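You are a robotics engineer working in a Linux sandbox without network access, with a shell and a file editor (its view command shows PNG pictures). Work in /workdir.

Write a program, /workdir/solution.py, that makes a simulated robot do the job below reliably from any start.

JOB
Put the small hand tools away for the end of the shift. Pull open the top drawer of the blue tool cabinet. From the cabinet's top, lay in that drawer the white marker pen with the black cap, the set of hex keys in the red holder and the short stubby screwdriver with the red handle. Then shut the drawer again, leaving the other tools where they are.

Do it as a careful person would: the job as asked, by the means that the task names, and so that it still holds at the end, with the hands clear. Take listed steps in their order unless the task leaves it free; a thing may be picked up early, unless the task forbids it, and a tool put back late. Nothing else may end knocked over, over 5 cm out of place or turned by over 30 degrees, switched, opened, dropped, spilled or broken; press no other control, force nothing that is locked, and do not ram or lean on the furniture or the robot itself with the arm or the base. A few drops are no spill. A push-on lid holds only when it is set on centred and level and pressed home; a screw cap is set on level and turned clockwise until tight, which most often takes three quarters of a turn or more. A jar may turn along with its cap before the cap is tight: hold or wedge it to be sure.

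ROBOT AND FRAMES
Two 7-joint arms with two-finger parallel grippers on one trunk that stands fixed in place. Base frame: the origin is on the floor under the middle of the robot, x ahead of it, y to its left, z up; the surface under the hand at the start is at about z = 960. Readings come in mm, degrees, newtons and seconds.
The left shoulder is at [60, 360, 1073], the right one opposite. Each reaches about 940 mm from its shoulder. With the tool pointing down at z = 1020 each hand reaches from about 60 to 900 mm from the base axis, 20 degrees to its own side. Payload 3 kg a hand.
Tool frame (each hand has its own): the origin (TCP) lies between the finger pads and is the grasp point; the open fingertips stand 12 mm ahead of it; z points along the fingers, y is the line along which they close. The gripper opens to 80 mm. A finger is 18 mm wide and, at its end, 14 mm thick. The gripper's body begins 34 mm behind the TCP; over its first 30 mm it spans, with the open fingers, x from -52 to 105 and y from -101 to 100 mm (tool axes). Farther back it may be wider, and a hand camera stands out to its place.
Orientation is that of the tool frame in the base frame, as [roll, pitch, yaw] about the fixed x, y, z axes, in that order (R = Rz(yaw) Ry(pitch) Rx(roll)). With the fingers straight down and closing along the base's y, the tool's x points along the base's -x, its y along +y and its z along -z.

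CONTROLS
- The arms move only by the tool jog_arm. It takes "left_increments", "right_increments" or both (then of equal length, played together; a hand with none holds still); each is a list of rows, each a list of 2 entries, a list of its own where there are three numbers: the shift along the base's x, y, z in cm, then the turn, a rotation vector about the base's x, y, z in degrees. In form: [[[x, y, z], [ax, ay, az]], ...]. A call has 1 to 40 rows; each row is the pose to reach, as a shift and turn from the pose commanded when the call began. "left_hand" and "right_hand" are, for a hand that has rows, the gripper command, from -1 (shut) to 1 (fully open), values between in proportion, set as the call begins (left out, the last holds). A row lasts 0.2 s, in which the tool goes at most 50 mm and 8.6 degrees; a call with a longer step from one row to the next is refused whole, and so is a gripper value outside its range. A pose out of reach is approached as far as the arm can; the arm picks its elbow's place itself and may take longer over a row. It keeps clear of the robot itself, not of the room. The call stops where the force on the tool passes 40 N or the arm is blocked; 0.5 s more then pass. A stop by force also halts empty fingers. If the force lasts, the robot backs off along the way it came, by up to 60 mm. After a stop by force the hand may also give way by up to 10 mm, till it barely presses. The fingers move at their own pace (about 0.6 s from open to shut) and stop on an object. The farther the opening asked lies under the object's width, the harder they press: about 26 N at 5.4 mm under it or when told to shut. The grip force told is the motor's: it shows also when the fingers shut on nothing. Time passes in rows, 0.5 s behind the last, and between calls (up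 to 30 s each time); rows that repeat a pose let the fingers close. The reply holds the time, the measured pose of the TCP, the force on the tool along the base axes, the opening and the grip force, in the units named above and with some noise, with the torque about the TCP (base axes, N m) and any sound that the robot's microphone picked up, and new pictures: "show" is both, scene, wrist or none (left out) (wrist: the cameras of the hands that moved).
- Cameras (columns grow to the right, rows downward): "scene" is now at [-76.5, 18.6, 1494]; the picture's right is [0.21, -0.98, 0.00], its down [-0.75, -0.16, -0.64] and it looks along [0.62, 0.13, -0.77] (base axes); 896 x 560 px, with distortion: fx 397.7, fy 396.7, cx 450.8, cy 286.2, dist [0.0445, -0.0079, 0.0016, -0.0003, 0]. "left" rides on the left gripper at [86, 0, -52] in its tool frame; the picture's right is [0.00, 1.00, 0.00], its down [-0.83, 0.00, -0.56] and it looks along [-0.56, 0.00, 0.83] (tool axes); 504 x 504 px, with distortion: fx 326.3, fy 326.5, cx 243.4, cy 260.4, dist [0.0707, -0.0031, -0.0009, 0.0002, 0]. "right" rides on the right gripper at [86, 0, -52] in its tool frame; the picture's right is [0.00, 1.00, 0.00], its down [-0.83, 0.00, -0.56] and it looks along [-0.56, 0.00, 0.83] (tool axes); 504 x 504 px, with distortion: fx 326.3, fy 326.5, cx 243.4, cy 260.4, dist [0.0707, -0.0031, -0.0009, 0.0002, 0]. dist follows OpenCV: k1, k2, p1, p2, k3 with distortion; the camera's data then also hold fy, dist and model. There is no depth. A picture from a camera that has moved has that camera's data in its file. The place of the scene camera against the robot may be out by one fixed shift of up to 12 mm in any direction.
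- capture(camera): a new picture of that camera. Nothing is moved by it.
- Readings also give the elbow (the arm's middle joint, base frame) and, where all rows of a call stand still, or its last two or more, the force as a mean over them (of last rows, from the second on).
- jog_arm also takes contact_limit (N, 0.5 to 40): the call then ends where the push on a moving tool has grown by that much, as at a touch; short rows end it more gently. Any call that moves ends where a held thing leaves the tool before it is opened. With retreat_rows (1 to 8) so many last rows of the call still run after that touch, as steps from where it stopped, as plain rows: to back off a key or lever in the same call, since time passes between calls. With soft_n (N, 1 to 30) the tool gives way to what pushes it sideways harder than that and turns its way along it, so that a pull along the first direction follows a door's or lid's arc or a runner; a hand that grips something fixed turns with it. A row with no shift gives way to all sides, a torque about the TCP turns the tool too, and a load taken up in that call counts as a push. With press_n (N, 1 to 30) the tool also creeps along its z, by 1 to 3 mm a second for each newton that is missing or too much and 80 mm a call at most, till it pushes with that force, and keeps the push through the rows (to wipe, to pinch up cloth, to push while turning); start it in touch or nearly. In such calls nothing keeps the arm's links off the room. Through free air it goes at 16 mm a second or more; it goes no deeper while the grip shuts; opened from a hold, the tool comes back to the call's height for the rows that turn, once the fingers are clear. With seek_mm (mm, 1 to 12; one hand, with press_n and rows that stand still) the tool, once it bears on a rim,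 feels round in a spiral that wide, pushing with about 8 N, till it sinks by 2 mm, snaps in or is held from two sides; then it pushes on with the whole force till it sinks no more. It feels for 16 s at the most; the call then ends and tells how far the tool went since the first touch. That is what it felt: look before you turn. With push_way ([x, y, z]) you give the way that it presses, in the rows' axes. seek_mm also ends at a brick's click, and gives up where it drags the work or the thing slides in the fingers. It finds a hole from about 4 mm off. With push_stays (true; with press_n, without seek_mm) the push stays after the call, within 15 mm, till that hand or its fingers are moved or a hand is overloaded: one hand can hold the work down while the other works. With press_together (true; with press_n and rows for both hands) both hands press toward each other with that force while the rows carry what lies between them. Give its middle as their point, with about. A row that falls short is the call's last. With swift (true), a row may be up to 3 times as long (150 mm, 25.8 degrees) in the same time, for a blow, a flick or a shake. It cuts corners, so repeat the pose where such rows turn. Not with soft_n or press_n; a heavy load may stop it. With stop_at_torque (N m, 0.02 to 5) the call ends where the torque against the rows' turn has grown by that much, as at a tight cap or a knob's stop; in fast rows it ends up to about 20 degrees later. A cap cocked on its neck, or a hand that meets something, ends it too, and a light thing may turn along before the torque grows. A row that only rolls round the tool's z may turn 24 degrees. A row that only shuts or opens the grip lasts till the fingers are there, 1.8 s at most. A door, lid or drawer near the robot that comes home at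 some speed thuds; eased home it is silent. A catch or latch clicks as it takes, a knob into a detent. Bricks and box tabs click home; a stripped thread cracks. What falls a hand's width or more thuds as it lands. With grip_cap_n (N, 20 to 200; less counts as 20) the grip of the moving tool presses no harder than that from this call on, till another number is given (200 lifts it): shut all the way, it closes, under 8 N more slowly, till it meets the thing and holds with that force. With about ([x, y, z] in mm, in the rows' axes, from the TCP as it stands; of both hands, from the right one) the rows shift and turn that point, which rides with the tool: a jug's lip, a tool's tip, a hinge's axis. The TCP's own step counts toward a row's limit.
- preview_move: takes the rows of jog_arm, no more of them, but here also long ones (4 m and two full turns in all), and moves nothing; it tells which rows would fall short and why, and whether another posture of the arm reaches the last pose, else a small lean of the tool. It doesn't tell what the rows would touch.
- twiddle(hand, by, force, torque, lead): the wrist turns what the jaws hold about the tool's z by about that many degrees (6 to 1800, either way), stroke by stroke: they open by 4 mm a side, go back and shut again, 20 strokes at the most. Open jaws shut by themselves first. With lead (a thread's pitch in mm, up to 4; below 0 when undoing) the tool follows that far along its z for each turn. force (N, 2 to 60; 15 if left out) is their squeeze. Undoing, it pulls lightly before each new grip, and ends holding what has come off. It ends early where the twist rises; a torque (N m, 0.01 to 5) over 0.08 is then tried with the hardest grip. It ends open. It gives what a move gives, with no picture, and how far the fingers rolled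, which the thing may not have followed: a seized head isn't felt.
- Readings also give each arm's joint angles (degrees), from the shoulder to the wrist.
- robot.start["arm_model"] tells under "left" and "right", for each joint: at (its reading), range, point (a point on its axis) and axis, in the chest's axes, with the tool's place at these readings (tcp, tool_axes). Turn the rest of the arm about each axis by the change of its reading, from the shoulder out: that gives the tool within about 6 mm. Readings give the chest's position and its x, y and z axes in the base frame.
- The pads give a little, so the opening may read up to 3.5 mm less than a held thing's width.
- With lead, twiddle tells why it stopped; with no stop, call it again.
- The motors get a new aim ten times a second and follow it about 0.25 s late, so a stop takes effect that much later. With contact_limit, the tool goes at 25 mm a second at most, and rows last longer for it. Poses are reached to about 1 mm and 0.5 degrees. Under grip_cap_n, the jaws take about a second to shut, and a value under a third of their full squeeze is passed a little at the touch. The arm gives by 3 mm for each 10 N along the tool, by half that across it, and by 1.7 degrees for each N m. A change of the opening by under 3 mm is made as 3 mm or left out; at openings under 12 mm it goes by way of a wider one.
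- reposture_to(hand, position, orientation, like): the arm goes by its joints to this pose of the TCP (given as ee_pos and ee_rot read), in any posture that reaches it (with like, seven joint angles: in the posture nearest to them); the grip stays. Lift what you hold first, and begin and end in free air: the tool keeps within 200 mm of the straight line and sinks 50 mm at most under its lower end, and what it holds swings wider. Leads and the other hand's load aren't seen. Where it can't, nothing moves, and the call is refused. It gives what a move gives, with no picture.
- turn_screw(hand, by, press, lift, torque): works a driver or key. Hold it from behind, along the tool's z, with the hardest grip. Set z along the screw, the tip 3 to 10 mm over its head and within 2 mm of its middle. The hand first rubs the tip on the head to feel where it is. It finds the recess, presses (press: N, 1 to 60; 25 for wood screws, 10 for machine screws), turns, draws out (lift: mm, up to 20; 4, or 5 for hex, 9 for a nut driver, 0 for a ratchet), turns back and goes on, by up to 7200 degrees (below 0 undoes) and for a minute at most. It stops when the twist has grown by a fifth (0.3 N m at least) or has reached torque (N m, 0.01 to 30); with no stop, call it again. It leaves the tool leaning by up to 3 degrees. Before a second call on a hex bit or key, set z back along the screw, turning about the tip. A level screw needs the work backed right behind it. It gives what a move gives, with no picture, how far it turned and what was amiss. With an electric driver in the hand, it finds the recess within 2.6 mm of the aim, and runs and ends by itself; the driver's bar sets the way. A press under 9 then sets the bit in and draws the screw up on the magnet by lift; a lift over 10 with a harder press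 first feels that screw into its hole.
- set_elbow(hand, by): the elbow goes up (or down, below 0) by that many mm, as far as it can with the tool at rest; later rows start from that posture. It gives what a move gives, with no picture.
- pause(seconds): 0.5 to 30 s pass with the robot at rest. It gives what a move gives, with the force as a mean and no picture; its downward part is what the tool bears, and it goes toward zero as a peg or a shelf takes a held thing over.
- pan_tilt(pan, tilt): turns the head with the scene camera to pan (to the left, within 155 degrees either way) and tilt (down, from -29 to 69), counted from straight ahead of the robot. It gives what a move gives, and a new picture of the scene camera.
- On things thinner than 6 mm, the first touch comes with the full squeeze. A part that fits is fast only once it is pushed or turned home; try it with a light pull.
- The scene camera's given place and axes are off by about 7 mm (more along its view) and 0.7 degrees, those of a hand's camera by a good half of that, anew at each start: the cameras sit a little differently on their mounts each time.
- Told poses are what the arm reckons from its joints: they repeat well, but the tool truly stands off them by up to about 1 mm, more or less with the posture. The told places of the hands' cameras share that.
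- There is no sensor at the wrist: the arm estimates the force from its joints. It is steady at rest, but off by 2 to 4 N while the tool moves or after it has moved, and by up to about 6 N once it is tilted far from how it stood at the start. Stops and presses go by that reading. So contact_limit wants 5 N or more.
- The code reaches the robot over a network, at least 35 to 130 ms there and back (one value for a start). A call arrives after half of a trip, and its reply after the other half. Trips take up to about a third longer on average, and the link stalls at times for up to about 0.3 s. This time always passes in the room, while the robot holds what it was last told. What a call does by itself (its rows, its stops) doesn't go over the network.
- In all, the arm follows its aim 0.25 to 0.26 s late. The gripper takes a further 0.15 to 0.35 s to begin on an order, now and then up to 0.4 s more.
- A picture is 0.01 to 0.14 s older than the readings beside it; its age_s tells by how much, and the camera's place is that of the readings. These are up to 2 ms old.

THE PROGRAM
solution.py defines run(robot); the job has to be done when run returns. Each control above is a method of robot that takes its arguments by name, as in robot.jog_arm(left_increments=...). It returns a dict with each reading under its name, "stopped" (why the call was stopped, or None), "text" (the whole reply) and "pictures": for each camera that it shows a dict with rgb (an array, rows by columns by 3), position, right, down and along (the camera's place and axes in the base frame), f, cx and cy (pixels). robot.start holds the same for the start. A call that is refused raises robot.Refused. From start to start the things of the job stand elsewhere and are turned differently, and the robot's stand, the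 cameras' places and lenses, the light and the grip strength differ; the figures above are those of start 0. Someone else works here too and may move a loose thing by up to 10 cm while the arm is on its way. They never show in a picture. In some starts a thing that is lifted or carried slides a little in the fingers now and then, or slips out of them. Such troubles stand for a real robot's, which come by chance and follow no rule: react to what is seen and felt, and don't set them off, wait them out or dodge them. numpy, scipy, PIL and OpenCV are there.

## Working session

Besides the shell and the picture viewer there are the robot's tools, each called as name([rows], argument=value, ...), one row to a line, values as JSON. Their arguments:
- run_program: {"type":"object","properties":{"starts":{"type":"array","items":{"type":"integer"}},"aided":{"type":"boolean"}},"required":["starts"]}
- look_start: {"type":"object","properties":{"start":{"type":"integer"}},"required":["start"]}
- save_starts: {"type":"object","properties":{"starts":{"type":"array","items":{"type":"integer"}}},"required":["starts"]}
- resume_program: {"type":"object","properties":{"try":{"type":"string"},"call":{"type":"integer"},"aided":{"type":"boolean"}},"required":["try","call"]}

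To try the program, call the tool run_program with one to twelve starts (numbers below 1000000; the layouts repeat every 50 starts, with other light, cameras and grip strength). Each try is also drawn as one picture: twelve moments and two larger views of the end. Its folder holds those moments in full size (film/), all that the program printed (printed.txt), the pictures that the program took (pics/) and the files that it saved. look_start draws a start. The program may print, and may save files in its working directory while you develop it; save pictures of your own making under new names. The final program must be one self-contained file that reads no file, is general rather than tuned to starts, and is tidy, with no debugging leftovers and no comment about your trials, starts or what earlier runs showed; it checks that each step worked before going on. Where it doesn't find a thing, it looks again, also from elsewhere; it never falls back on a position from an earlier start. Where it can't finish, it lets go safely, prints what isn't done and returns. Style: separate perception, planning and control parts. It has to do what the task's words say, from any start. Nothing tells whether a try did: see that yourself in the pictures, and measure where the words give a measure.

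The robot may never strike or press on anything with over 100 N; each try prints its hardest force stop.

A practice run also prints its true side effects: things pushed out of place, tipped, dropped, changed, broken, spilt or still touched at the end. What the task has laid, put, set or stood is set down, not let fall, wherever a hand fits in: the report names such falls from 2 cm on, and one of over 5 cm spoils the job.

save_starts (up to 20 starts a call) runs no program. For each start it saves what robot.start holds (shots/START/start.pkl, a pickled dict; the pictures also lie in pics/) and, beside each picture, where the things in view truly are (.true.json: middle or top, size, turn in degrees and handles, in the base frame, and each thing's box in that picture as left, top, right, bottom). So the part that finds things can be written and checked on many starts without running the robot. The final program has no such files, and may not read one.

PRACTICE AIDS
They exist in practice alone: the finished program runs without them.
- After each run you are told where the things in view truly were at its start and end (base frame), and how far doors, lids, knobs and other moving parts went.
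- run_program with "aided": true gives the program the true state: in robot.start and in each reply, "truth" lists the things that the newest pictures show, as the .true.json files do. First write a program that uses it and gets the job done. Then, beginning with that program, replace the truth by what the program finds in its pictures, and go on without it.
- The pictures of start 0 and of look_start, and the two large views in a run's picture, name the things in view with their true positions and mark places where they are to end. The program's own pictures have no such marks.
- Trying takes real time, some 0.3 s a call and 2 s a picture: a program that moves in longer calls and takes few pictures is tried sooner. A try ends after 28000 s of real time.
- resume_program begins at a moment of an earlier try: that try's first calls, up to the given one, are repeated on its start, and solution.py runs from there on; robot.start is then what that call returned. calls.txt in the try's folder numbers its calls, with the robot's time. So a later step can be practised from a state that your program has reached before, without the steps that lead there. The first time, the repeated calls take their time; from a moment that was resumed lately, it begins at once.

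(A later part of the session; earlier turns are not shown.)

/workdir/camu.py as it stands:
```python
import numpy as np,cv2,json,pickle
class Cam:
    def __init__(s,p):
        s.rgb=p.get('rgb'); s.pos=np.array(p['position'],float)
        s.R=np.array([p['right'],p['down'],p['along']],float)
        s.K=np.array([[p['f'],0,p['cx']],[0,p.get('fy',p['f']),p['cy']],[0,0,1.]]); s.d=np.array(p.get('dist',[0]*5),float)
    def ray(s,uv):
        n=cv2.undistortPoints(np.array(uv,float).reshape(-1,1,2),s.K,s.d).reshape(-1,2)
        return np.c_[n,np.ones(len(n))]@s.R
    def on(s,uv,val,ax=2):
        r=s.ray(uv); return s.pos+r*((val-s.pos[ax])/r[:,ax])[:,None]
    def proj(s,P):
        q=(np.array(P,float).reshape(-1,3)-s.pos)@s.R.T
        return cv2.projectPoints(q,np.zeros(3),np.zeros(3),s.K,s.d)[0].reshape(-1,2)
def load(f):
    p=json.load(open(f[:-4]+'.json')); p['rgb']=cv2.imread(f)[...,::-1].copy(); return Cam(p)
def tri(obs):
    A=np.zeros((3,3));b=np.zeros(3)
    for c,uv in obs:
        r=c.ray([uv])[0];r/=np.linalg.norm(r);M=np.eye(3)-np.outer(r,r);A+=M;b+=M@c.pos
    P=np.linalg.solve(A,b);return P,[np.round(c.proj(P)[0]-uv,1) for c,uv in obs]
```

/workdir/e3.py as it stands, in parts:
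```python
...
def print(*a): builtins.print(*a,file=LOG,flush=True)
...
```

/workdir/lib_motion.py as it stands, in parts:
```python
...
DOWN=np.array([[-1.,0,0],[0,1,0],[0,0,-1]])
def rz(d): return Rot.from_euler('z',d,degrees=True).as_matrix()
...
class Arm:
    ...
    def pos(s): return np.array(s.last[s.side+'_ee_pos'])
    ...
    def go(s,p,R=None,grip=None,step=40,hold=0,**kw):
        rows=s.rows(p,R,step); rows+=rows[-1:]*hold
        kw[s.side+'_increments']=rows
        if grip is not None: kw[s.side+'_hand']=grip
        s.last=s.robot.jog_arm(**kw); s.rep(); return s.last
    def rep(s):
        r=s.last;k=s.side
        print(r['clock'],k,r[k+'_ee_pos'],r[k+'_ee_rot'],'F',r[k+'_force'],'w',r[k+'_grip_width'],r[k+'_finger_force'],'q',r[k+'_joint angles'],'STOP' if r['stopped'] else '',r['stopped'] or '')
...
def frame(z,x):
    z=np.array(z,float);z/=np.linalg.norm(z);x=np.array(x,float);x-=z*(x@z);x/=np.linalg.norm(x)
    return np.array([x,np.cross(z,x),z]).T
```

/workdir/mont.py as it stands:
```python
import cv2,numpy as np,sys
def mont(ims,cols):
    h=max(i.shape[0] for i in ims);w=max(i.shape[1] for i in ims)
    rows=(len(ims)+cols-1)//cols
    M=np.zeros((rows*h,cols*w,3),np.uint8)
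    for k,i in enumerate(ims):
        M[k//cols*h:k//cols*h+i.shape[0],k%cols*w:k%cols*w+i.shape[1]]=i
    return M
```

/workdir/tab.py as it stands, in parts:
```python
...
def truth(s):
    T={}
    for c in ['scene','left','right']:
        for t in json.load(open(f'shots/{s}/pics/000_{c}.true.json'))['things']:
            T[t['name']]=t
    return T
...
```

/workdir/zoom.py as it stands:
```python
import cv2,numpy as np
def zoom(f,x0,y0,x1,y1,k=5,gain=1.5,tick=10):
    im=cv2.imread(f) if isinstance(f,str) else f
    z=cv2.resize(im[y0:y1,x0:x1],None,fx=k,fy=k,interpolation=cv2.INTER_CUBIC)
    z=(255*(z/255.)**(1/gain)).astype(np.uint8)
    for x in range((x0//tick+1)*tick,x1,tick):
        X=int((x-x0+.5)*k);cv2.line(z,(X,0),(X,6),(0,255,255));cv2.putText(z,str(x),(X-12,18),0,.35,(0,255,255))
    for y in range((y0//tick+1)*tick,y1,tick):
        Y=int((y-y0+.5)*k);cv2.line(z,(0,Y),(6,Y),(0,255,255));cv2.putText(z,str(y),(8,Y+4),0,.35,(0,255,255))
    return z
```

View /workdir/v/b.png

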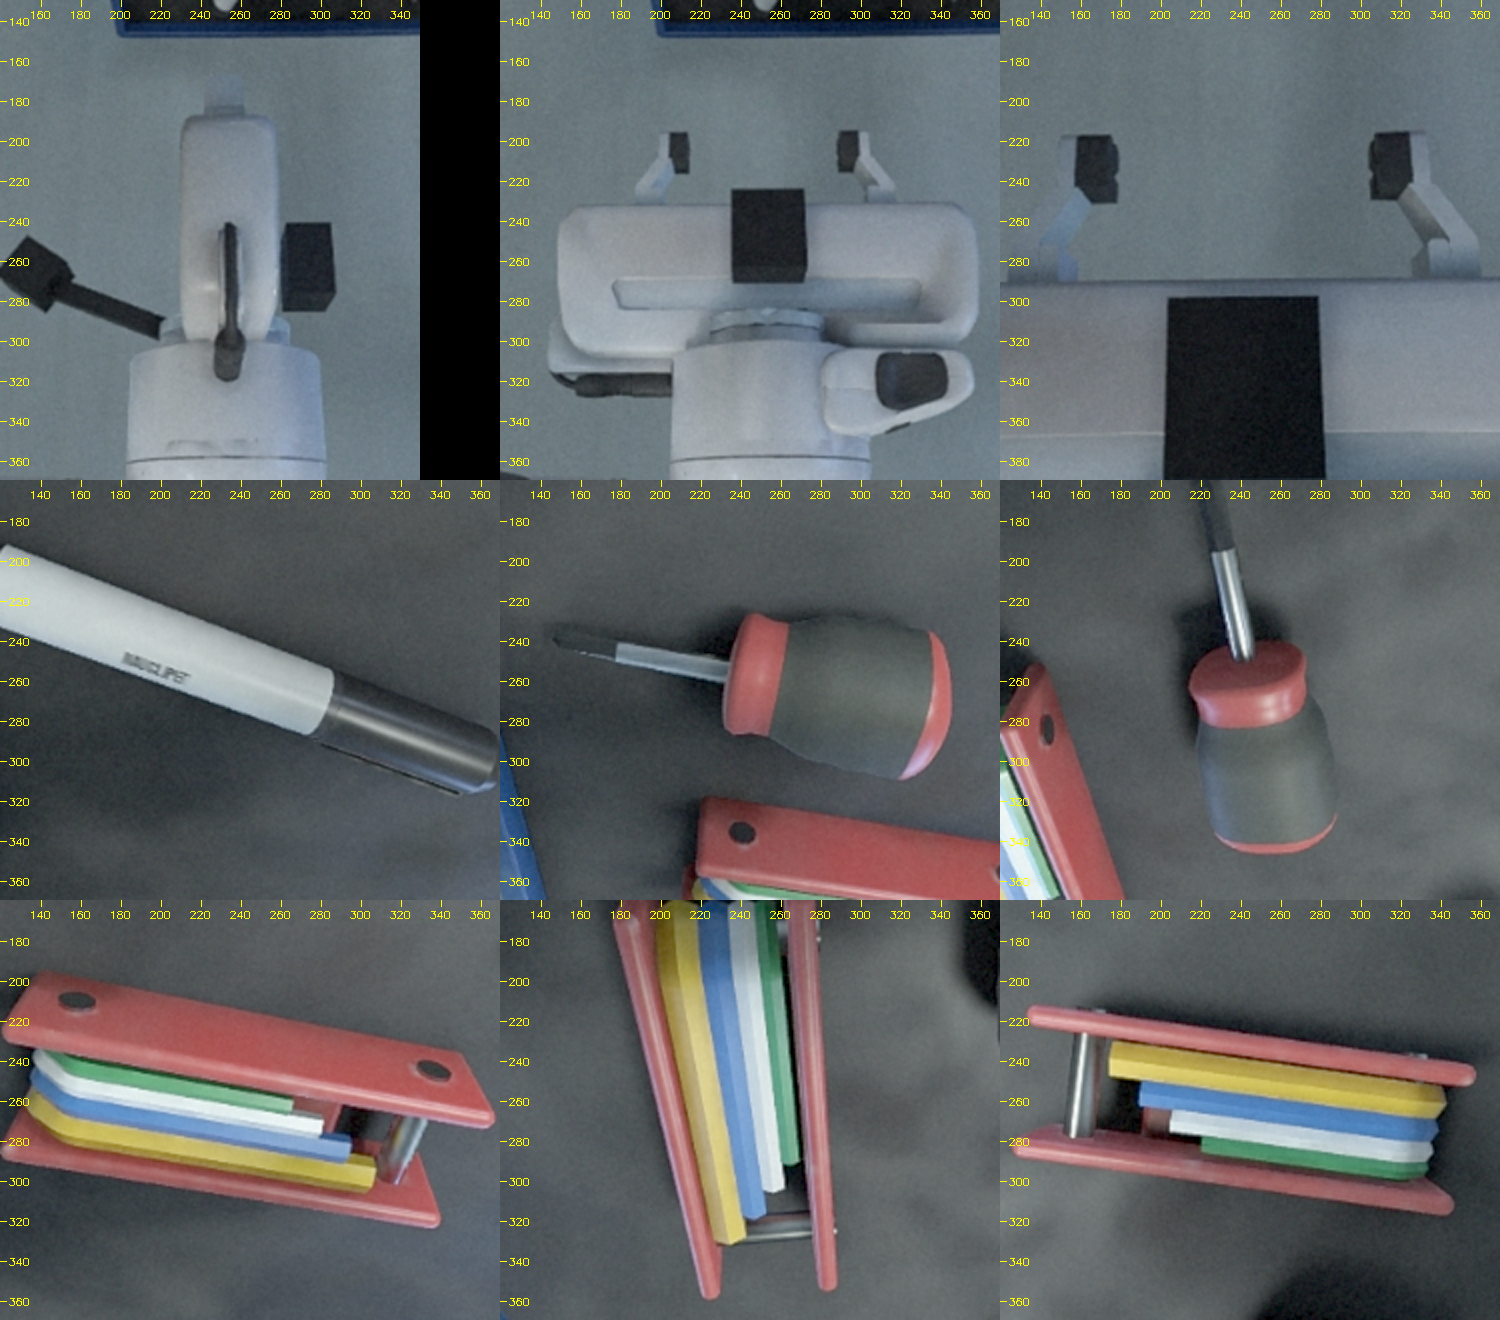

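```bash
cd /workdir; cat > t2.py <<'E'
from camu import *;from lib_motion import *
np.set_printoptions(suppress=True,precision=1,linewidth=200)
d='runs/008_start5/pics/'
def tool(c,uv,yaw,ax,val):
    R=rz(yaw)@DOWN;o=np.array([480,-100,1200.])
    r=c.ray(uv)@R;p=(c.pos-o)@R
    return p+r*((val-p[ax])/r[:,ax])[:,None]
c=load(d+'003_left.png')
print('body near end',tool(c,[(233,187),(276,187),(230,200),(279,200),(230,295),(279,295)],0,1,100))
print('box',tool(c,[(281,241),(305,241),(306,284),(280,284)],0,1,15))
print('cam',tool(c,[(153,247),(175,260),(163,285),(140,265),(220,292)],0,1,10))
print('link7',tool(c,[(206,305),(299,305),(203,350),(302,350)],0,1,0))
c=load(d+'006_left.png')
print('finger',tool(c,[(214,195),(200,195),(199,208),(187,224),(187,230),(200,230),(206,214),(214,215),(289,195),(304,195),(305,208),(316,224),(316,230)],90,0,0))
print('body',tool(c,[(160,233),(149,244),(149,290),(347,232),(358,243),(358,295),(144,305),(146,322),(357,315),(340,345)],90,0,-10))
print('box',tool(c,[(235,224),(272,224),(235,270),(272,270)],90,0,-50))
c=load(d+'007_left.png')
print('finger',tool(c,[(176,217),(157,217),(150,218),(148,240),(137,272),(137,288),(159,288),(159,272),(166,251),(178,251),(305,216),(332,215),(335,238),(350,270),(350,288)],90,0,-5))
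def obj(f,uv,z,c0,yaw):
    c=load(d+f);P=c.on(uv,z);return (P-c0)@rz(yaw)
print('stubby',obj('015_right.png',[(146,239),(178,246),(232,254),(245,226),(241,287),(264,231),(254,288),(300,229),(290,303),(336,236),(320,309),(345,272)],976.5,[652,-211,976.5],-98))
print('hex',obj('022_right.png',[(133,216),(357,247),(126,283),(347,313),(240,224),(240,234),(176,236),(340,260),(190,256),(205,271),(221,281),(240,292),(240,300)],987,[732,-178,974],77))
print('marker',obj('012_right.png',[(287,255),(276,289),(370,290),(360,316),(125,192),(120,232)],969,[512,-192,969],66))
c=load(d+'012_right.png');m=c.rgb.min(2)>120;m[340:]=0
n,lab,st,_=cv2.connectedComponentsWithStats(m.astype(np.uint8));k=1+st[1:,4].argmax();v,u=np.nonzero(lab==k)
P=obj('012_right.png',np.c_[u,v],969,[512,-192,969],66);print(P.min(0),P.max(0))
E
python3 t2.py
```

```text
body near end [[  18.4  100.   -37.8]
 [ -13.6  100.   -37.7]
 [  20.4  100.   -48.8]
 [ -15.5  100.   -48.7]
 [  19.3  100.  -120.2]
 [ -13.   100.  -120.1]]
box [[-26.7  15.  -44.5]
 [-50.3  15.  -44.5]
 [-48.5  15.  -88.3]
 [-24.2  15.  -88.4]]
cam [[ 99.6  10.  -49.4]
 [ 77.   10.  -63. ]
 [ 86.4  10.  -88.2]
 [110.2  10.  -68.3]
 [ 32.3  10.  -95. ]]
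link7 [[  46.1    0.  -105.3]
 [ -43.4    0.  -105. ]
 [  47.     0.  -146.9]
 [ -43.6    0.  -146.6]]
finger [[  0.   42.3  15.9]
 [  0.   57.5  15.8]
 [  0.   57.8  -0.1]
 [  0.   69.6 -19.1]
 [  0.   69.1 -26. ]
 [  0.   55.6 -25.9]
 [  0.   50.1  -7.2]
 [  0.   41.5  -8.3]
 [  0.  -39.3  16.2]
 [  0.  -55.5  16.2]
 [  0.  -55.7   0.3]
 [  0.  -66.1 -18.6]
 [  0.  -65.6 -25.6]]
body [[ -10.    94.1  -34.2]
 [ -10.   103.8  -46.3]
 [ -10.    99.1  -93.2]
 [ -10.   -93.9  -32.5]
 [ -10.  -103.4  -44.5]
 [ -10.   -97.2  -97.4]
 [ -10.   102.2 -107.5]
 [ -10.    98.7 -123.1]
 [ -10.   -94.  -116.1]
 [ -10.   -75.8 -142.9]]
box [[-50.   17.8 -43.5]
 [-50.  -14.9 -43.4]
 [-50.   17.4 -86.4]
 [-50.  -13.7 -86.3]]
finger [[ -5.   42.6  13.1]
 [ -5.   54.2  13. ]
 [ -5.   58.5  12.3]
 [ -5.   58.7  -1.9]
 [ -5.   63.6 -21.8]
 [ -5.   62.8 -31.4]
 [ -5.   50.1 -31.4]
 [ -5.   50.8 -21.9]
 [ -5.   47.4  -8.9]
 [ -5.   40.3  -8.9]
 [ -5.  -37.4  13.6]
 [ -5.  -54.   14.2]
 [ -5.  -54.8  -0.8]
 [ -5.  -62.1 -20.8]
 [ -5.  -61.2 -31.5]]
stubby [[ 47.3  -6.8   0. ]
 [ 32.6  -4.9   0. ]
 [  7.   -3.8   0. ]
 [  2.8 -19.6   0. ]
 [  0.1  15.7   0. ]
 [ -6.1 -18.2   0. ]
 [ -6.6  15.4   0. ]
 [-22.2 -21.3   0. ]
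 [-27.1  23.    0. ]
 [-39.4 -19.9   0. ]
 [-43.9  25.    0. ]
 [-49.7  -0.6   0. ]]
hex [[ 54.3 -15.9  13. ]
 [-53.1 -16.1  13. ]
 [ 54.1  16.4  13. ]
 [-53.7  16.1  13. ]
 [  3.7 -19.3  13. ]
 [  3.  -14.6  13. ]
 [ 33.2  -9.4  13. ]
 [-46.2  -8.9  13. ]
 [ 25.4  -0.8  13. ]
 [ 17.3   5.4  13. ]
 [  9.    9.1  13. ]
 [ -0.8  13.2  13. ]
 [ -1.4  17.1  13. ]]
marker [[ 17.2  11.1   0. ]
 [ 21.9  -9.9   0. ]
 [ 66.6   9.1   0. ]
 [ 72.5  -8.3   0. ]
 [-61.2  11.5   0. ]
 [-59.1  -8.7   0. ]]
[-64.2  -9.2   0. ] [20.7 10.1  0. ]
```

```bash
cd /workdir; cat > t3.py <<'E'
from camu import *;from tab import *;from lib_motion import rz
np.set_printoptions(suppress=True,precision=2,linewidth=200)
S={}
def add(k,c,P):
    uv=c.proj(P);ok=(uv[:,0]>5)&(uv[:,0]<c.rgb.shape[1]-5)&(uv[:,1]>5)&(uv[:,1]<345)
    if ok.all():
        px=c.rgb[uv[:,1].round().astype(int),uv[:,0].round().astype(int)].astype(float)
        return px
for s in range(35):
  T=truth(s);dx,dy,_=T['top tool cabinet drawer']['centre']
  for cam in ['scene','right','left']:
    c=load(f'shots/{s}/pics/000_{cam}.png');c.rgb=cv2.GaussianBlur(c.rgb,(0,0),.8)
    g=np.array([[x,y,960] for x in np.arange(-110,300,20)+dx for y in np.arange(-310,311,20)+dy])
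    uv=c.proj(g);ok=(uv[:,0]>5)&(uv[:,0]<c.rgb.shape[1]-5)&(uv[:,1]>5)&(uv[:,1]<345)
    mat=np.median(c.rgb[uv[ok,1].astype(int),uv[ok,0].astype(int)],0)
    S.setdefault(('mat',cam=='scene'),[]).append(np.r_[mat,mat/mat.mean()])
    def ob(n,pts):
        t=T[n];return np.array(pts)@rz(t['yaw']).T+t['centre']
    for k,P in [('marker',ob('marker pen',[[x,0,0] for x in range(-50,10,5)])),('level',ob('spirit level',[[x,0,10] for x in range(-120,120,10) if abs(x)>50])),('wood',ob('wire brush',[[x,0,14] for x in range(-80,100,10)])),('collar',ob('stubby screwdriver',[[0,y,14] for y in (-4,0,4)])),('flat',ob('flat screwdriver',[[x,0,8] for x in (-104,-101,-99)]))]:
        px=add(k,c,P)
        if px is not None:
            m=np.median(px,0);S.setdefault((k,cam=='scene'),[]).append(np.r_[m,m/mat])
for k in sorted(S):
    a=np.array(S[k]);print(k,len(a),np.percentile(a,5,axis=0),np.median(a,0),np.percentile(a,95,axis=0))
E
python3 t3.py
python3 -c "
from zoom import *;from mont import *
cv2.imwrite('v/b.png',mont([zoom('shots/6/pics/000_right.png',130,0,280,100,4,1.5),zoom('runs/004_start0/pics/002_right.png',60,220,210,320,4,1.5),zoom('runs/004_start0/pics/004_right.png',30,404,180,504,4,1.5),zoom('shots/2/pics/000_left.png',150,240,450,440,2,1.5,20),zoom('shots/9/pics/000_left.png',100,140,400,340,2,1.5,20),zoom('shots/14/pics/000_left.png',100,240,400,440,2,1.5,20)],3))
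"
```

```text
('collar', False) 15 [32.4  28.7  33.4   0.8   0.69  0.77] [43.   36.   44.    1.43  1.07  1.09] [128.6   68.4   71.9    3.33   1.55   1.57]
('collar', True) 35 [19.4  21.4  24.7   0.63  0.73  0.78] [40.   44.   50.    1.17  1.23  1.48] [75.9  66.   78.2   1.89  2.06  2.28]
('flat', False) 24 [ 51.9   68.1  108.2    1.27   1.84   2.69] [ 88.5  119.   184.     1.81   2.54   3.74] [125.25 149.4  216.9    2.64   3.17   4.24]
('flat', True) 35 [32.1  40.8  46.1   0.96  1.37  1.46] [54.   63.   84.    1.47  1.87  2.44] [102.2  123.5  162.3    2.73   3.74   4.68]
('level', False) 27 [102.9   30.    29.3    2.02   0.66   0.67] [159.    62.    63.     3.38   1.51   1.44] [194.4   97.4   96.     3.87   1.88   1.76]
('level', True) 35 [66.6  23.   23.7   2.04  0.71  0.7 ] [102.    39.    38.     2.76   1.     0.96] [154.1   71.2   83.7    4.53   2.3    2.35]
('marker', False) 28 [ 88.15  99.88 105.25   3.12   3.34   3.52] [157.25 170.75 176.     4.27   4.41   4.25] [192.67 199.95 200.52   5.57   5.5    5.31]
('marker', True) 35 [ 8.9  11.05 13.35  0.25  0.36  0.43] [63.   71.   83.    1.47  1.94  2.27] [124.1  136.95 139.55   4.32   4.9    4.72]
('mat', False) 70 [27.45 30.5  32.45  0.9   0.94  0.95] [41.5  41.   42.    0.97  0.99  1.03] [53.55 53.   54.    1.1   1.01  1.1 ]
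('mat', True) 35 [28.   26.   28.4   0.97  0.92  0.96] [34.   31.   33.    1.04  0.95  1.01] [44.   41.3  42.95  1.09  0.97  1.09]
('wood', False) 17 [106.5   90.2   65.7    2.18   2.22   1.6 ] [139.5  115.    84.     2.82   2.68   1.93] [171.4  145.4  115.5    3.36   2.91   2.07]
('wood', True) 35 [30.5  30.75 35.6   1.01  1.12  1.06] [109.5   94.5   72.5    3.14   3.     2.26] [148.7  132.05 106.95   3.7    3.54   2.77]
```

View /workdir/v/b.png

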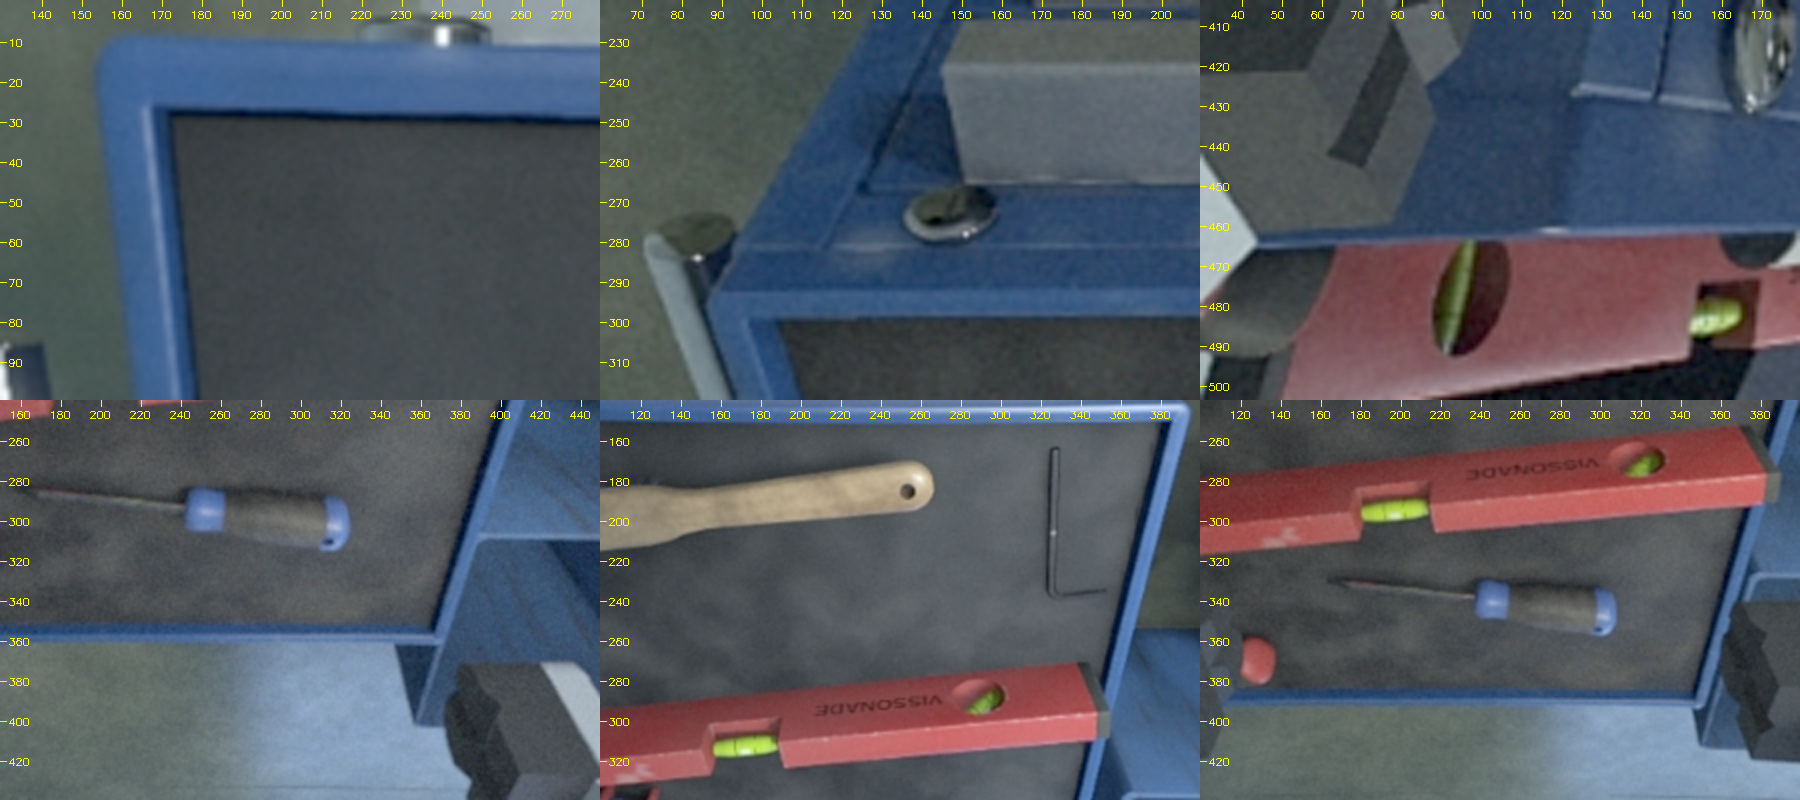

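```bash
cd /workdir; cat > t4.py <<'E'
from camu import *;from tab import *;from lib_motion import rz
from scipy.ndimage import map_coordinates
np.set_printoptions(suppress=True,precision=1,linewidth=200)
# for each edge: crossing of blueness on plane z=968, against the ray slope
res={}
for s in range(35):
  T=truth(s);dx,dy,_=T['top tool cabinet drawer']['centre']
  for cam in ['right','left']:
    c=load(f'shots/{s}/pics/000_{cam}.png');f=cv2.GaussianBlur(c.rgb.astype(np.float32),(0,0),.7);bl=(f[...,2]-f[...,0])/(f[...,2]+f[...,0]+5)
    t=np.arange(-25,25.1,.25)
    sg=-1 if cam=='right' else 1
    for name,base,out in [('front',[dx-135,dy+sg*230],[-1,0]),('back',[dx+320,c.pos[1]],[1,0]),('side',[dx+0,dy+sg*338],[0,sg]),('side',[dx+170,dy+sg*338],[0,sg])]:
        P=np.c_[base[0]+t*out[0],base[1]+t*out[1],t*0+968];uv=c.proj(P)
        if (uv<3).any() or (uv>500).any(): continue
        v=map_coordinates(bl,[uv[:,1],uv[:,0]],order=1)
        k=v.argmax();h=(v[k]+np.median(v[:20]))/2
        if v[k]<.25: continue
        i=k
        while i>0 and v[i]>h:i-=1
        j=k
        while j<len(t)-1 and v[j]>h:j+=1
        sl=((np.array(base)-c.pos[:2])@out)/(c.pos[2]-968)
        res.setdefault(name,[]).append((sl,t[i],t[j]))
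for n,a in res.items():
    a=np.array(a);print(n,len(a))
    a=a[np.argsort(a[:,0])]
    for b in np.array_split(a,4): print('   slope %.2f inner %.1f outer %.1f'%tuple(np.median(b,0)),b.std(0))
E
python3 t4.py
cat > e4.py <<'E'
import builtins
LOG=open('log.txt','w')
def print(*a): builtins.print(*a,file=LOG,flush=True)
def run(robot):
    A=Arm(robot,'right')
    def touch(p,dz):
        A.go(p,DOWN,grip=-1);A.go(np.array(p)-[0,0,dz],DOWN,contact_limit=6,step=2);A.last=robot.pause(seconds=.5);A.rep();A.go(p,DOWN)
    A.go([500,-270,1050],DOWN,grip=-1)
    touch([500,-270,1000],40)
    touch([438,-270,1000],40)
    touch([560,-338,1000],40)
    A.go([450,-100,1050],DOWN)
    A.go([418,-100,1050],DOWN)
    A.go([300,-50,1050],DOWN)
E
cat lib_motion.py e4.py > solution.py
```

```text
back 60
   slope 1.11 inner -10.8 outer 8.0 [0.1 3.9 4.7]
   slope 1.31 inner -12.5 outer 9.2 [0.1 5.5 6.8]
   slope 1.51 inner -9.2 outer 13.2 [ 0.1  8.9 13.7]
   slope 1.68 inner -15.5 outer 6.0 [ 0.1  5.8 11.4]
side 128
   slope -0.02 inner -7.2 outer 3.4 [0.1 5.5 8.4]
   slope 0.24 inner -5.2 outer 6.9 [ 0.  13.1 10.4]
   slope 0.45 inner -10.4 outer 4.8 [ 0.1  6.4 12. ]
   slope 0.60 inner -12.2 outer 7.4 [ 0.1  4.4 12.4]
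front 20
   slope -0.23 inner -12.0 outer -5.0 [0.  1.8 3.9]
   slope -0.17 inner -15.0 outer -9.5 [0.  1.8 1.9]
   slope -0.14 inner -14.5 outer -3.8 [0.  3.6 3.1]
   slope -0.05 inner -14.8 outer -8.2 [0.  6.8 9.4]
```

run_program(starts=[0])

```text
start 0: the program ran to its end; ended at 24 s after 16 calls; force stops 0; side effects: none; picture: runs/009_start0/film.png
truly, at the start (base frame, mm): top tool cabinet drawer middle [571.0, 0.0, 872.0], slid to 0.0 (shut 0.0, open 375.0); marker pen middle [495.0, -148.0, 969.0], turned 73.0 degrees; hex key set middle [769.0, -87.0, 974.0], turned -72.0 degrees; stubby screwdriver middle [635.0, -200.0, 976.0], turned -95.0 degrees; wire brush middle [488.0, 76.0, 980.0], turned -83.0 degrees; spirit level middle [646.0, 99.0, 986.0], turned -83.0 degrees; hex key middle [509.0, 298.0, 962.0], turned 7.0 degrees; flat screwdriver middle [755.0, 143.0, 975.0], turned -95.0 degrees; second tool cabinet drawer middle [571.0, 0.0, 779.0], slid to 0.0 (shut 0.0, open 375.0)
truly, at the end (base frame, mm): top tool cabinet drawer middle [571.0, 0.0, 872.0], slid to 0.0 (shut 0.0, open 375.0); marker pen middle [495.0, -148.0, 969.0], turned 73.0 degrees; hex key set middle [769.0, -87.0, 974.0], turned -72.0 degrees; stubby screwdriver middle [635.0, -200.0, 976.0], turned -95.0 degrees; wire brush middle [488.0, 76.0, 980.0], turned -83.0 degrees; spirit level middle [646.0, 99.0, 986.0], turned -83.0 degrees; hex key middle [509.0, 298.0, 962.0], turned 7.0 degrees; flat screwdriver middle [755.0, 143.0, 975.0], turned -95.0 degrees; second tool cabinet drawer middle [571.0, 0.0, 779.0], slid to 0.0 (shut 0.0, open 375.0)
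truly, parts that move: top tool cabinet drawer slides from 0 (shut) to 375 (open) mm: 0 at the start, 0 to 0 on the way, 0 at the end; second tool cabinet drawer slides from 0 (shut) to 375 (open) mm: 0 at the start, 0 to 0 on the way, 0 at the end; third tool cabinet drawer slides from 0 (shut) to 375 (open) mm: 0 at the start, 0 to 0 on the way, 0 at the end
```

```bash
cd /workdir; d=$(ls -d runs/* | tail -1); cat $d/log.txt | sed 's/ q \[.*\]//' | cut -c1-260
```

```text
1.8 right [499.8, -270.0, 1050.0] [179.9, 0.2, -180.0] F [-1.4, -0.5, 0.4] w 0.0 20.6  
2.7 right [500.0, -269.9, 999.9] [180.0, -0.2, 180.0] F [0.2, -1.0, 0.6] w 0.0 19.9  
6.6 right [500.5, -269.9, 972.7] [180.0, -0.2, 180.0] F [0.1, -1.2, 0.4] w 0.0 20.8 STOP stopped in row 16 (right hand): the force on the tool changed by as much as was asked; the commanded pose now lies on the row's line, as far along as the tool got
7.6 right [500.5, -269.9, 972.7] [180.0, -0.2, 180.0] F [0.1, -1.1, 0.5] w 0.0 20.5  
8.3 right [498.8, -270.4, 999.5] [179.9, 0.3, -180.0] F [-1.3, -1.8, 0.1] w 0.0 20.9  
9.3 right [438.7, -269.9, 1000.0] [-180.0, -0.1, 179.9] F [1.0, -1.8, 0.1] w 0.0 20.1  
12.3 right [438.5, -269.5, 982.7] [-180.0, -0.3, 179.9] F [0.5, -0.5, 0.0] w 0.0 20.3 STOP stopped in row 12 (right hand): the force on the tool changed by as much as was asked; the commanded pose now lies on the row's line, as far along as the tool got
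13.4 right [438.6, -269.5, 982.7] [-180.0, -0.3, 179.9] F [0.3, -0.6, 0.1] w 0.0 20.1  
14.1 right [438.3, -270.3, 999.9] [-179.6, 0.4, 179.9] F [-0.1, -0.8, -0.7] w 0.0 20.4  
15.5 right [559.6, -338.7, 1000.2] [179.8, -0.2, -179.9] F [-1.1, -0.7, 0.4] w 0.0 20.3  
18.3 right [559.7, -337.7, 982.5] [179.8, -0.1, -179.9] F [-0.9, -0.6, 0.0] w 0.0 19.9 STOP stopped in row 12 (right hand): the force on the tool changed by as much as was asked; the commanded pose now lies on the row's line, as far along as the tool got
19.4 right [559.7, -337.7, 982.5] [179.8, -0.1, -179.9] F [-1.0, -0.7, 0.0] w 0.0 20.6  
20.1 right [560.0, -338.0, 1000.4] [179.8, -0.1, -179.9] F [0.3, -0.7, 0.1] w 0.0 20.2  
22.2 right [449.6, -99.6, 1049.6] [-179.6, 0.0, 179.9] F [-1.0, -1.7, -0.7] w 0.0 20.2  
22.9 right [418.2, -100.6, 1049.4] [179.9, 0.1, 179.9] F [-0.2, -0.2, 0.1] w 0.0 20.1  
24.3 right [300.4, -49.6, 1051.0] [-180.0, 0.2, 179.9] F [-0.6, -1.6, -0.3] w 0.0 19.7  
```

```bash
cd /workdir; cat > t5.py <<'E'
from camu import *;from tab import *;from lib_motion import rz
from mont import mont
out=[]
for n,z,L in [('flat screwdriver',975,125),('wire brush',996,150),('spirit level',1012,240)]:
  for s in (2,9,14):
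    t=truth(s)[n];c=load(f'shots/{s}/pics/000_left.png')
    X,Y=np.meshgrid(np.arange(-240,240,.5),np.arange(-25,25,.5))
    P=np.c_[X.ravel(),Y.ravel(),0*X.ravel()]@rz(t['yaw']).T+[*t['centre'][:2],z]
    uv=c.proj(P).reshape(*X.shape,2).astype(np.float32)
    im=cv2.remap(c.rgb[...,::-1].copy(),uv[...,0],uv[...,1],1)
    for x in range(-220,240,20):
        cv2.line(im,((x+240)*2,0),((x+240)*2,5),(0,255,255));cv2.putText(im,str(x),((x+240)*2-12,15),0,.3,(0,255,255))
    out.append(im)
cv2.imwrite('v/b.png',mont([out[i] for i in (0,2,3,4,6,7)],1))
E
python3 t5.py
```

```text
(no output)
```

View /workdir/v/b.png

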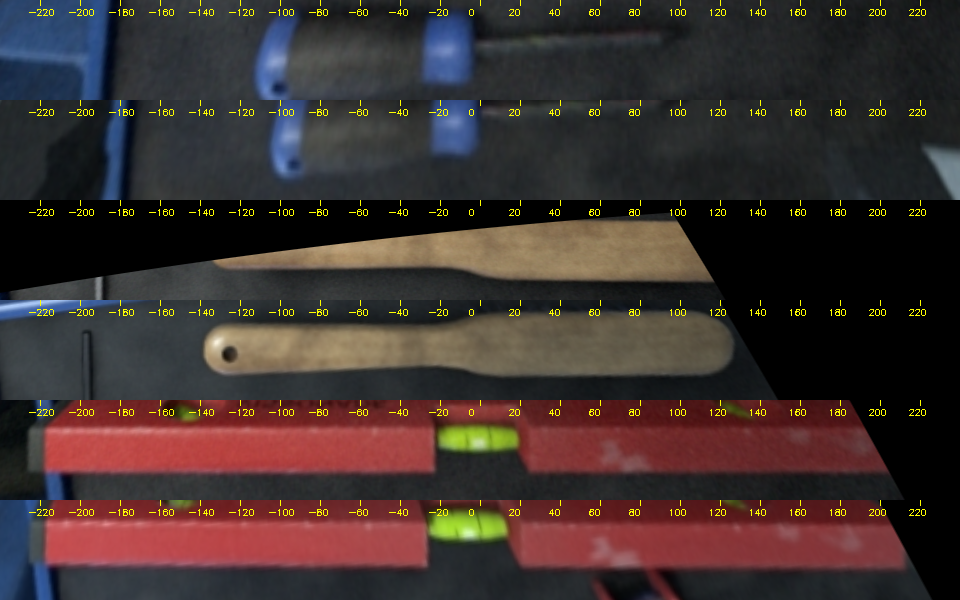

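```bash
mkdir -p /workdir/src; cd /workdir/src; cat > p0.py <<'E'
"""Put the marker pen, the hex key set and the stubby screwdriver into the top drawer.

The file has five parts: models (what the cabinet, the tools and the gripper are like),
perception (where they are), planning (how to take and lay a tool), control (moving the
arms) and the job itself. Lengths are in mm, angles in degrees, forces in newtons.
A planar pose is (x, y, yaw).
"""
import itertools
from dataclasses import dataclass

import cv2
import numpy as np
from scipy.spatial.transform import Rotation

X, Y, Z = np.eye(3)
TOOL_DOWN = np.diag([-1.0, 1.0, -1.0])  # fingers down, camera towards the robot


def turn(axis, degrees):
    return Rotation.from_rotvec(np.asarray(axis) * degrees, degrees=True).as_matrix()


def wrapped(angle):
    return (angle + 180.0) % 360.0 - 180.0


def placed(points, pose, height=0.0):
    """Points given in the frame of a planar pose, in the base frame."""
    return np.asarray(points, float) @ turn(Z, pose[2]).T + [pose[0], pose[1], height]


def placed_many(points, poses, height=0.0):
    """The same for many poses at once: poses by points by 3."""
    yaw = np.radians(poses[:, 2:3])
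    cos, sin = np.cos(yaw).astype(np.float32), np.sin(yaw).astype(np.float32)
    x, y, z = points.T.astype(np.float32)
    out = np.empty((len(poses), len(points), 3), np.float32)
    out[..., 0] = cos * x - sin * y + poses[:, 0:1]
    out[..., 1] = sin * x + cos * y + poses[:, 1:2]
    out[..., 2] = z + height
    return out


def grid(*axes):
    return np.array(list(itertools.product(*axes)), float)


def spaced(low, high, step):
    return np.linspace(low, high, int(np.ceil((high - low) / step)) + 1)


# ======================================================================================
# Models
# ======================================================================================

# The cabinet's frame lies in the middle of its front face; x points into the cabinet.
MAT_Z = 960.0
RIM_Z = 970.0
RIM_WIDTH = 8.0
TOP_DEPTH = 460.0
TOP_HALF_WIDTH = 340.0
DRAWER_FLOOR_Z = 852.0
DRAWER_EDGE_Z = 930.0
DRAWER_HALF_WIDTH = 283.0  # inside
PANEL_THICKNESS = 18.0
PANEL_HALF_WIDTH = 315.0
PULL_DEPTH = 35.0  # the pull is an angle section: a flat top and a lip turned down
PULL_HALF_WIDTH = 291.0
PULL_HEIGHT = 24.0
PULL_MIDDLE_Z = 916.5

# How a patch of surface looks. PLAIN stands for anything without one of the colours.
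RED, BLUE, WHITE, WOOD, KEYS, PLAIN = range(6)
SAMPLE_STEP = 2.0


def rod(x0, x1, r0, r1, height, look):
    """Surface samples (point, normal, look) of a cone frustum lying along x."""
    rows = []
    slope = np.arctan2(r0 - r1, x1 - x0)
    count = int(np.ceil(np.hypot(x1 - x0, r1 - r0) / SAMPLE_STEP))
    for share in (np.arange(count) + 0.5) / count:
        radius = r0 + share * (r1 - r0)
        around = np.linspace(0, 2 * np.pi, int(2 * np.pi * radius / SAMPLE_STEP) + 3)[1:]
        rows += [[x0 + share * (x1 - x0), radius * np.cos(a), height + radius * np.sin(a),
                  np.sin(slope), np.cos(slope) * np.cos(a), np.cos(slope) * np.sin(a), look]
                 for a in around]
    return np.array(rows)


def face(xs, ys, zs, normal, look):
    """Surface samples of a rectangle; of its three spans one is a single number."""
    axes = [[span] if np.isscalar(span) else
            spaced(span[0] + SAMPLE_STEP / 2, span[1] - SAMPLE_STEP / 2, SAMPLE_STEP)
            for span in (xs, ys, zs)]
    points = grid(*axes)
    return np.c_[points, np.tile([*normal, look], (len(points), 1))]


def bar(xs, ys, zs, look):
    """Top and long sides of a box."""
    return np.vstack([face(xs, ys, zs[1], Z, look), face(xs, ys[0], zs, -Y, look),
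                      face(xs, ys[1], zs, Y, look)])


def flanks(xs, gap, height):
    """Strips on both sides of a thing in which its colour has to have ended."""
    return np.vstack([face(xs, (gap, gap + 6), height, Z, PLAIN),
                      face(xs, (-gap - 6, -gap), height, Z, PLAIN)])


@dataclass
class Hold:
    """Where a tool is gripped: across its long axis, at a point on that axis."""
    height: float  # of the axis above the support
    width: float
    places: tuple  # along the axis, the best one first
    sure_depth: float  # the axis may lie this far ahead of the TCP for a sure grip
    last_depth: float  # and this far if nothing else is possible
    is_round: bool


class Shape:
    """A tool lying on a level support, along x, with its middle above the origin."""

    def __init__(self, parts, colour, anchor, least_match, surround=None, hold=None):
        solid = np.vstack(parts)
        self.solid = solid[:, :3]
        self.colour = colour  # the look by which it is searched for
        self.anchor = np.array(anchor, float)  # a point of that look
        self.least_match = least_match
        self.hold = hold
        self.length = np.ptp(self.solid[:, 0])
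        self.height = self.solid[:, 2].max()
        self.outline = self.solid[::7]
        samples = solid[solid[:, 5] > -0.75]
        if surround is not None:
            samples = np.vstack([samples, surround])
        self.area = len(samples) * SAMPLE_STEP ** 2
        self.samples = np.random.default_rng(0).permutation(samples)


MARKER, HEX_SET, STUBBY = "marker pen", "hex key set", "stubby screwdriver"
LEVEL, BRUSH, FLAT_DRIVER = "spirit level", "wire brush", "flat screwdriver"
WANTED = (MARKER, HEX_SET, STUBBY)
MARKER_BARREL = (-59.0, 19.0)

# The ways each thing can lie. Large and distinct things come first: what they explain in
# a picture is not offered to the later ones.
SHAPES = {
    LEVEL: [Shape([bar((-217, -21), (-11, 11), (0, 52), RED),
                   bar((21, 217), (-11, 11), (0, 52), RED),
                   bar((-21, 21), (-11, 11), (0, 50), PLAIN),
                   bar((-225, -217), (-11, 11), (0, 52), PLAIN),
                   bar((217, 225), (-11, 11), (0, 52), PLAIN)],
                  RED, (75, 0, 40), 0.4)],
    BRUSH: [Shape([bar((-133, -10), (-11.5, 11.5), (27, 40), WOOD),
                   bar((-10, 133), (-15, 15), (27, 40), WOOD)],
                  WOOD, (50, 0, 38), 0.35)],
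    HEX_SET: [Shape([bar((-52.5, 52.5), (-16.5, -12), (0, 28), RED)[:, :],
                     bar((-52.5, 52.5), (12, 16.5), (0, 28), RED)],
                    KEYS, (-15, 0, 25), 0.3)],
}
E
echo
```

```text
(no output)
```

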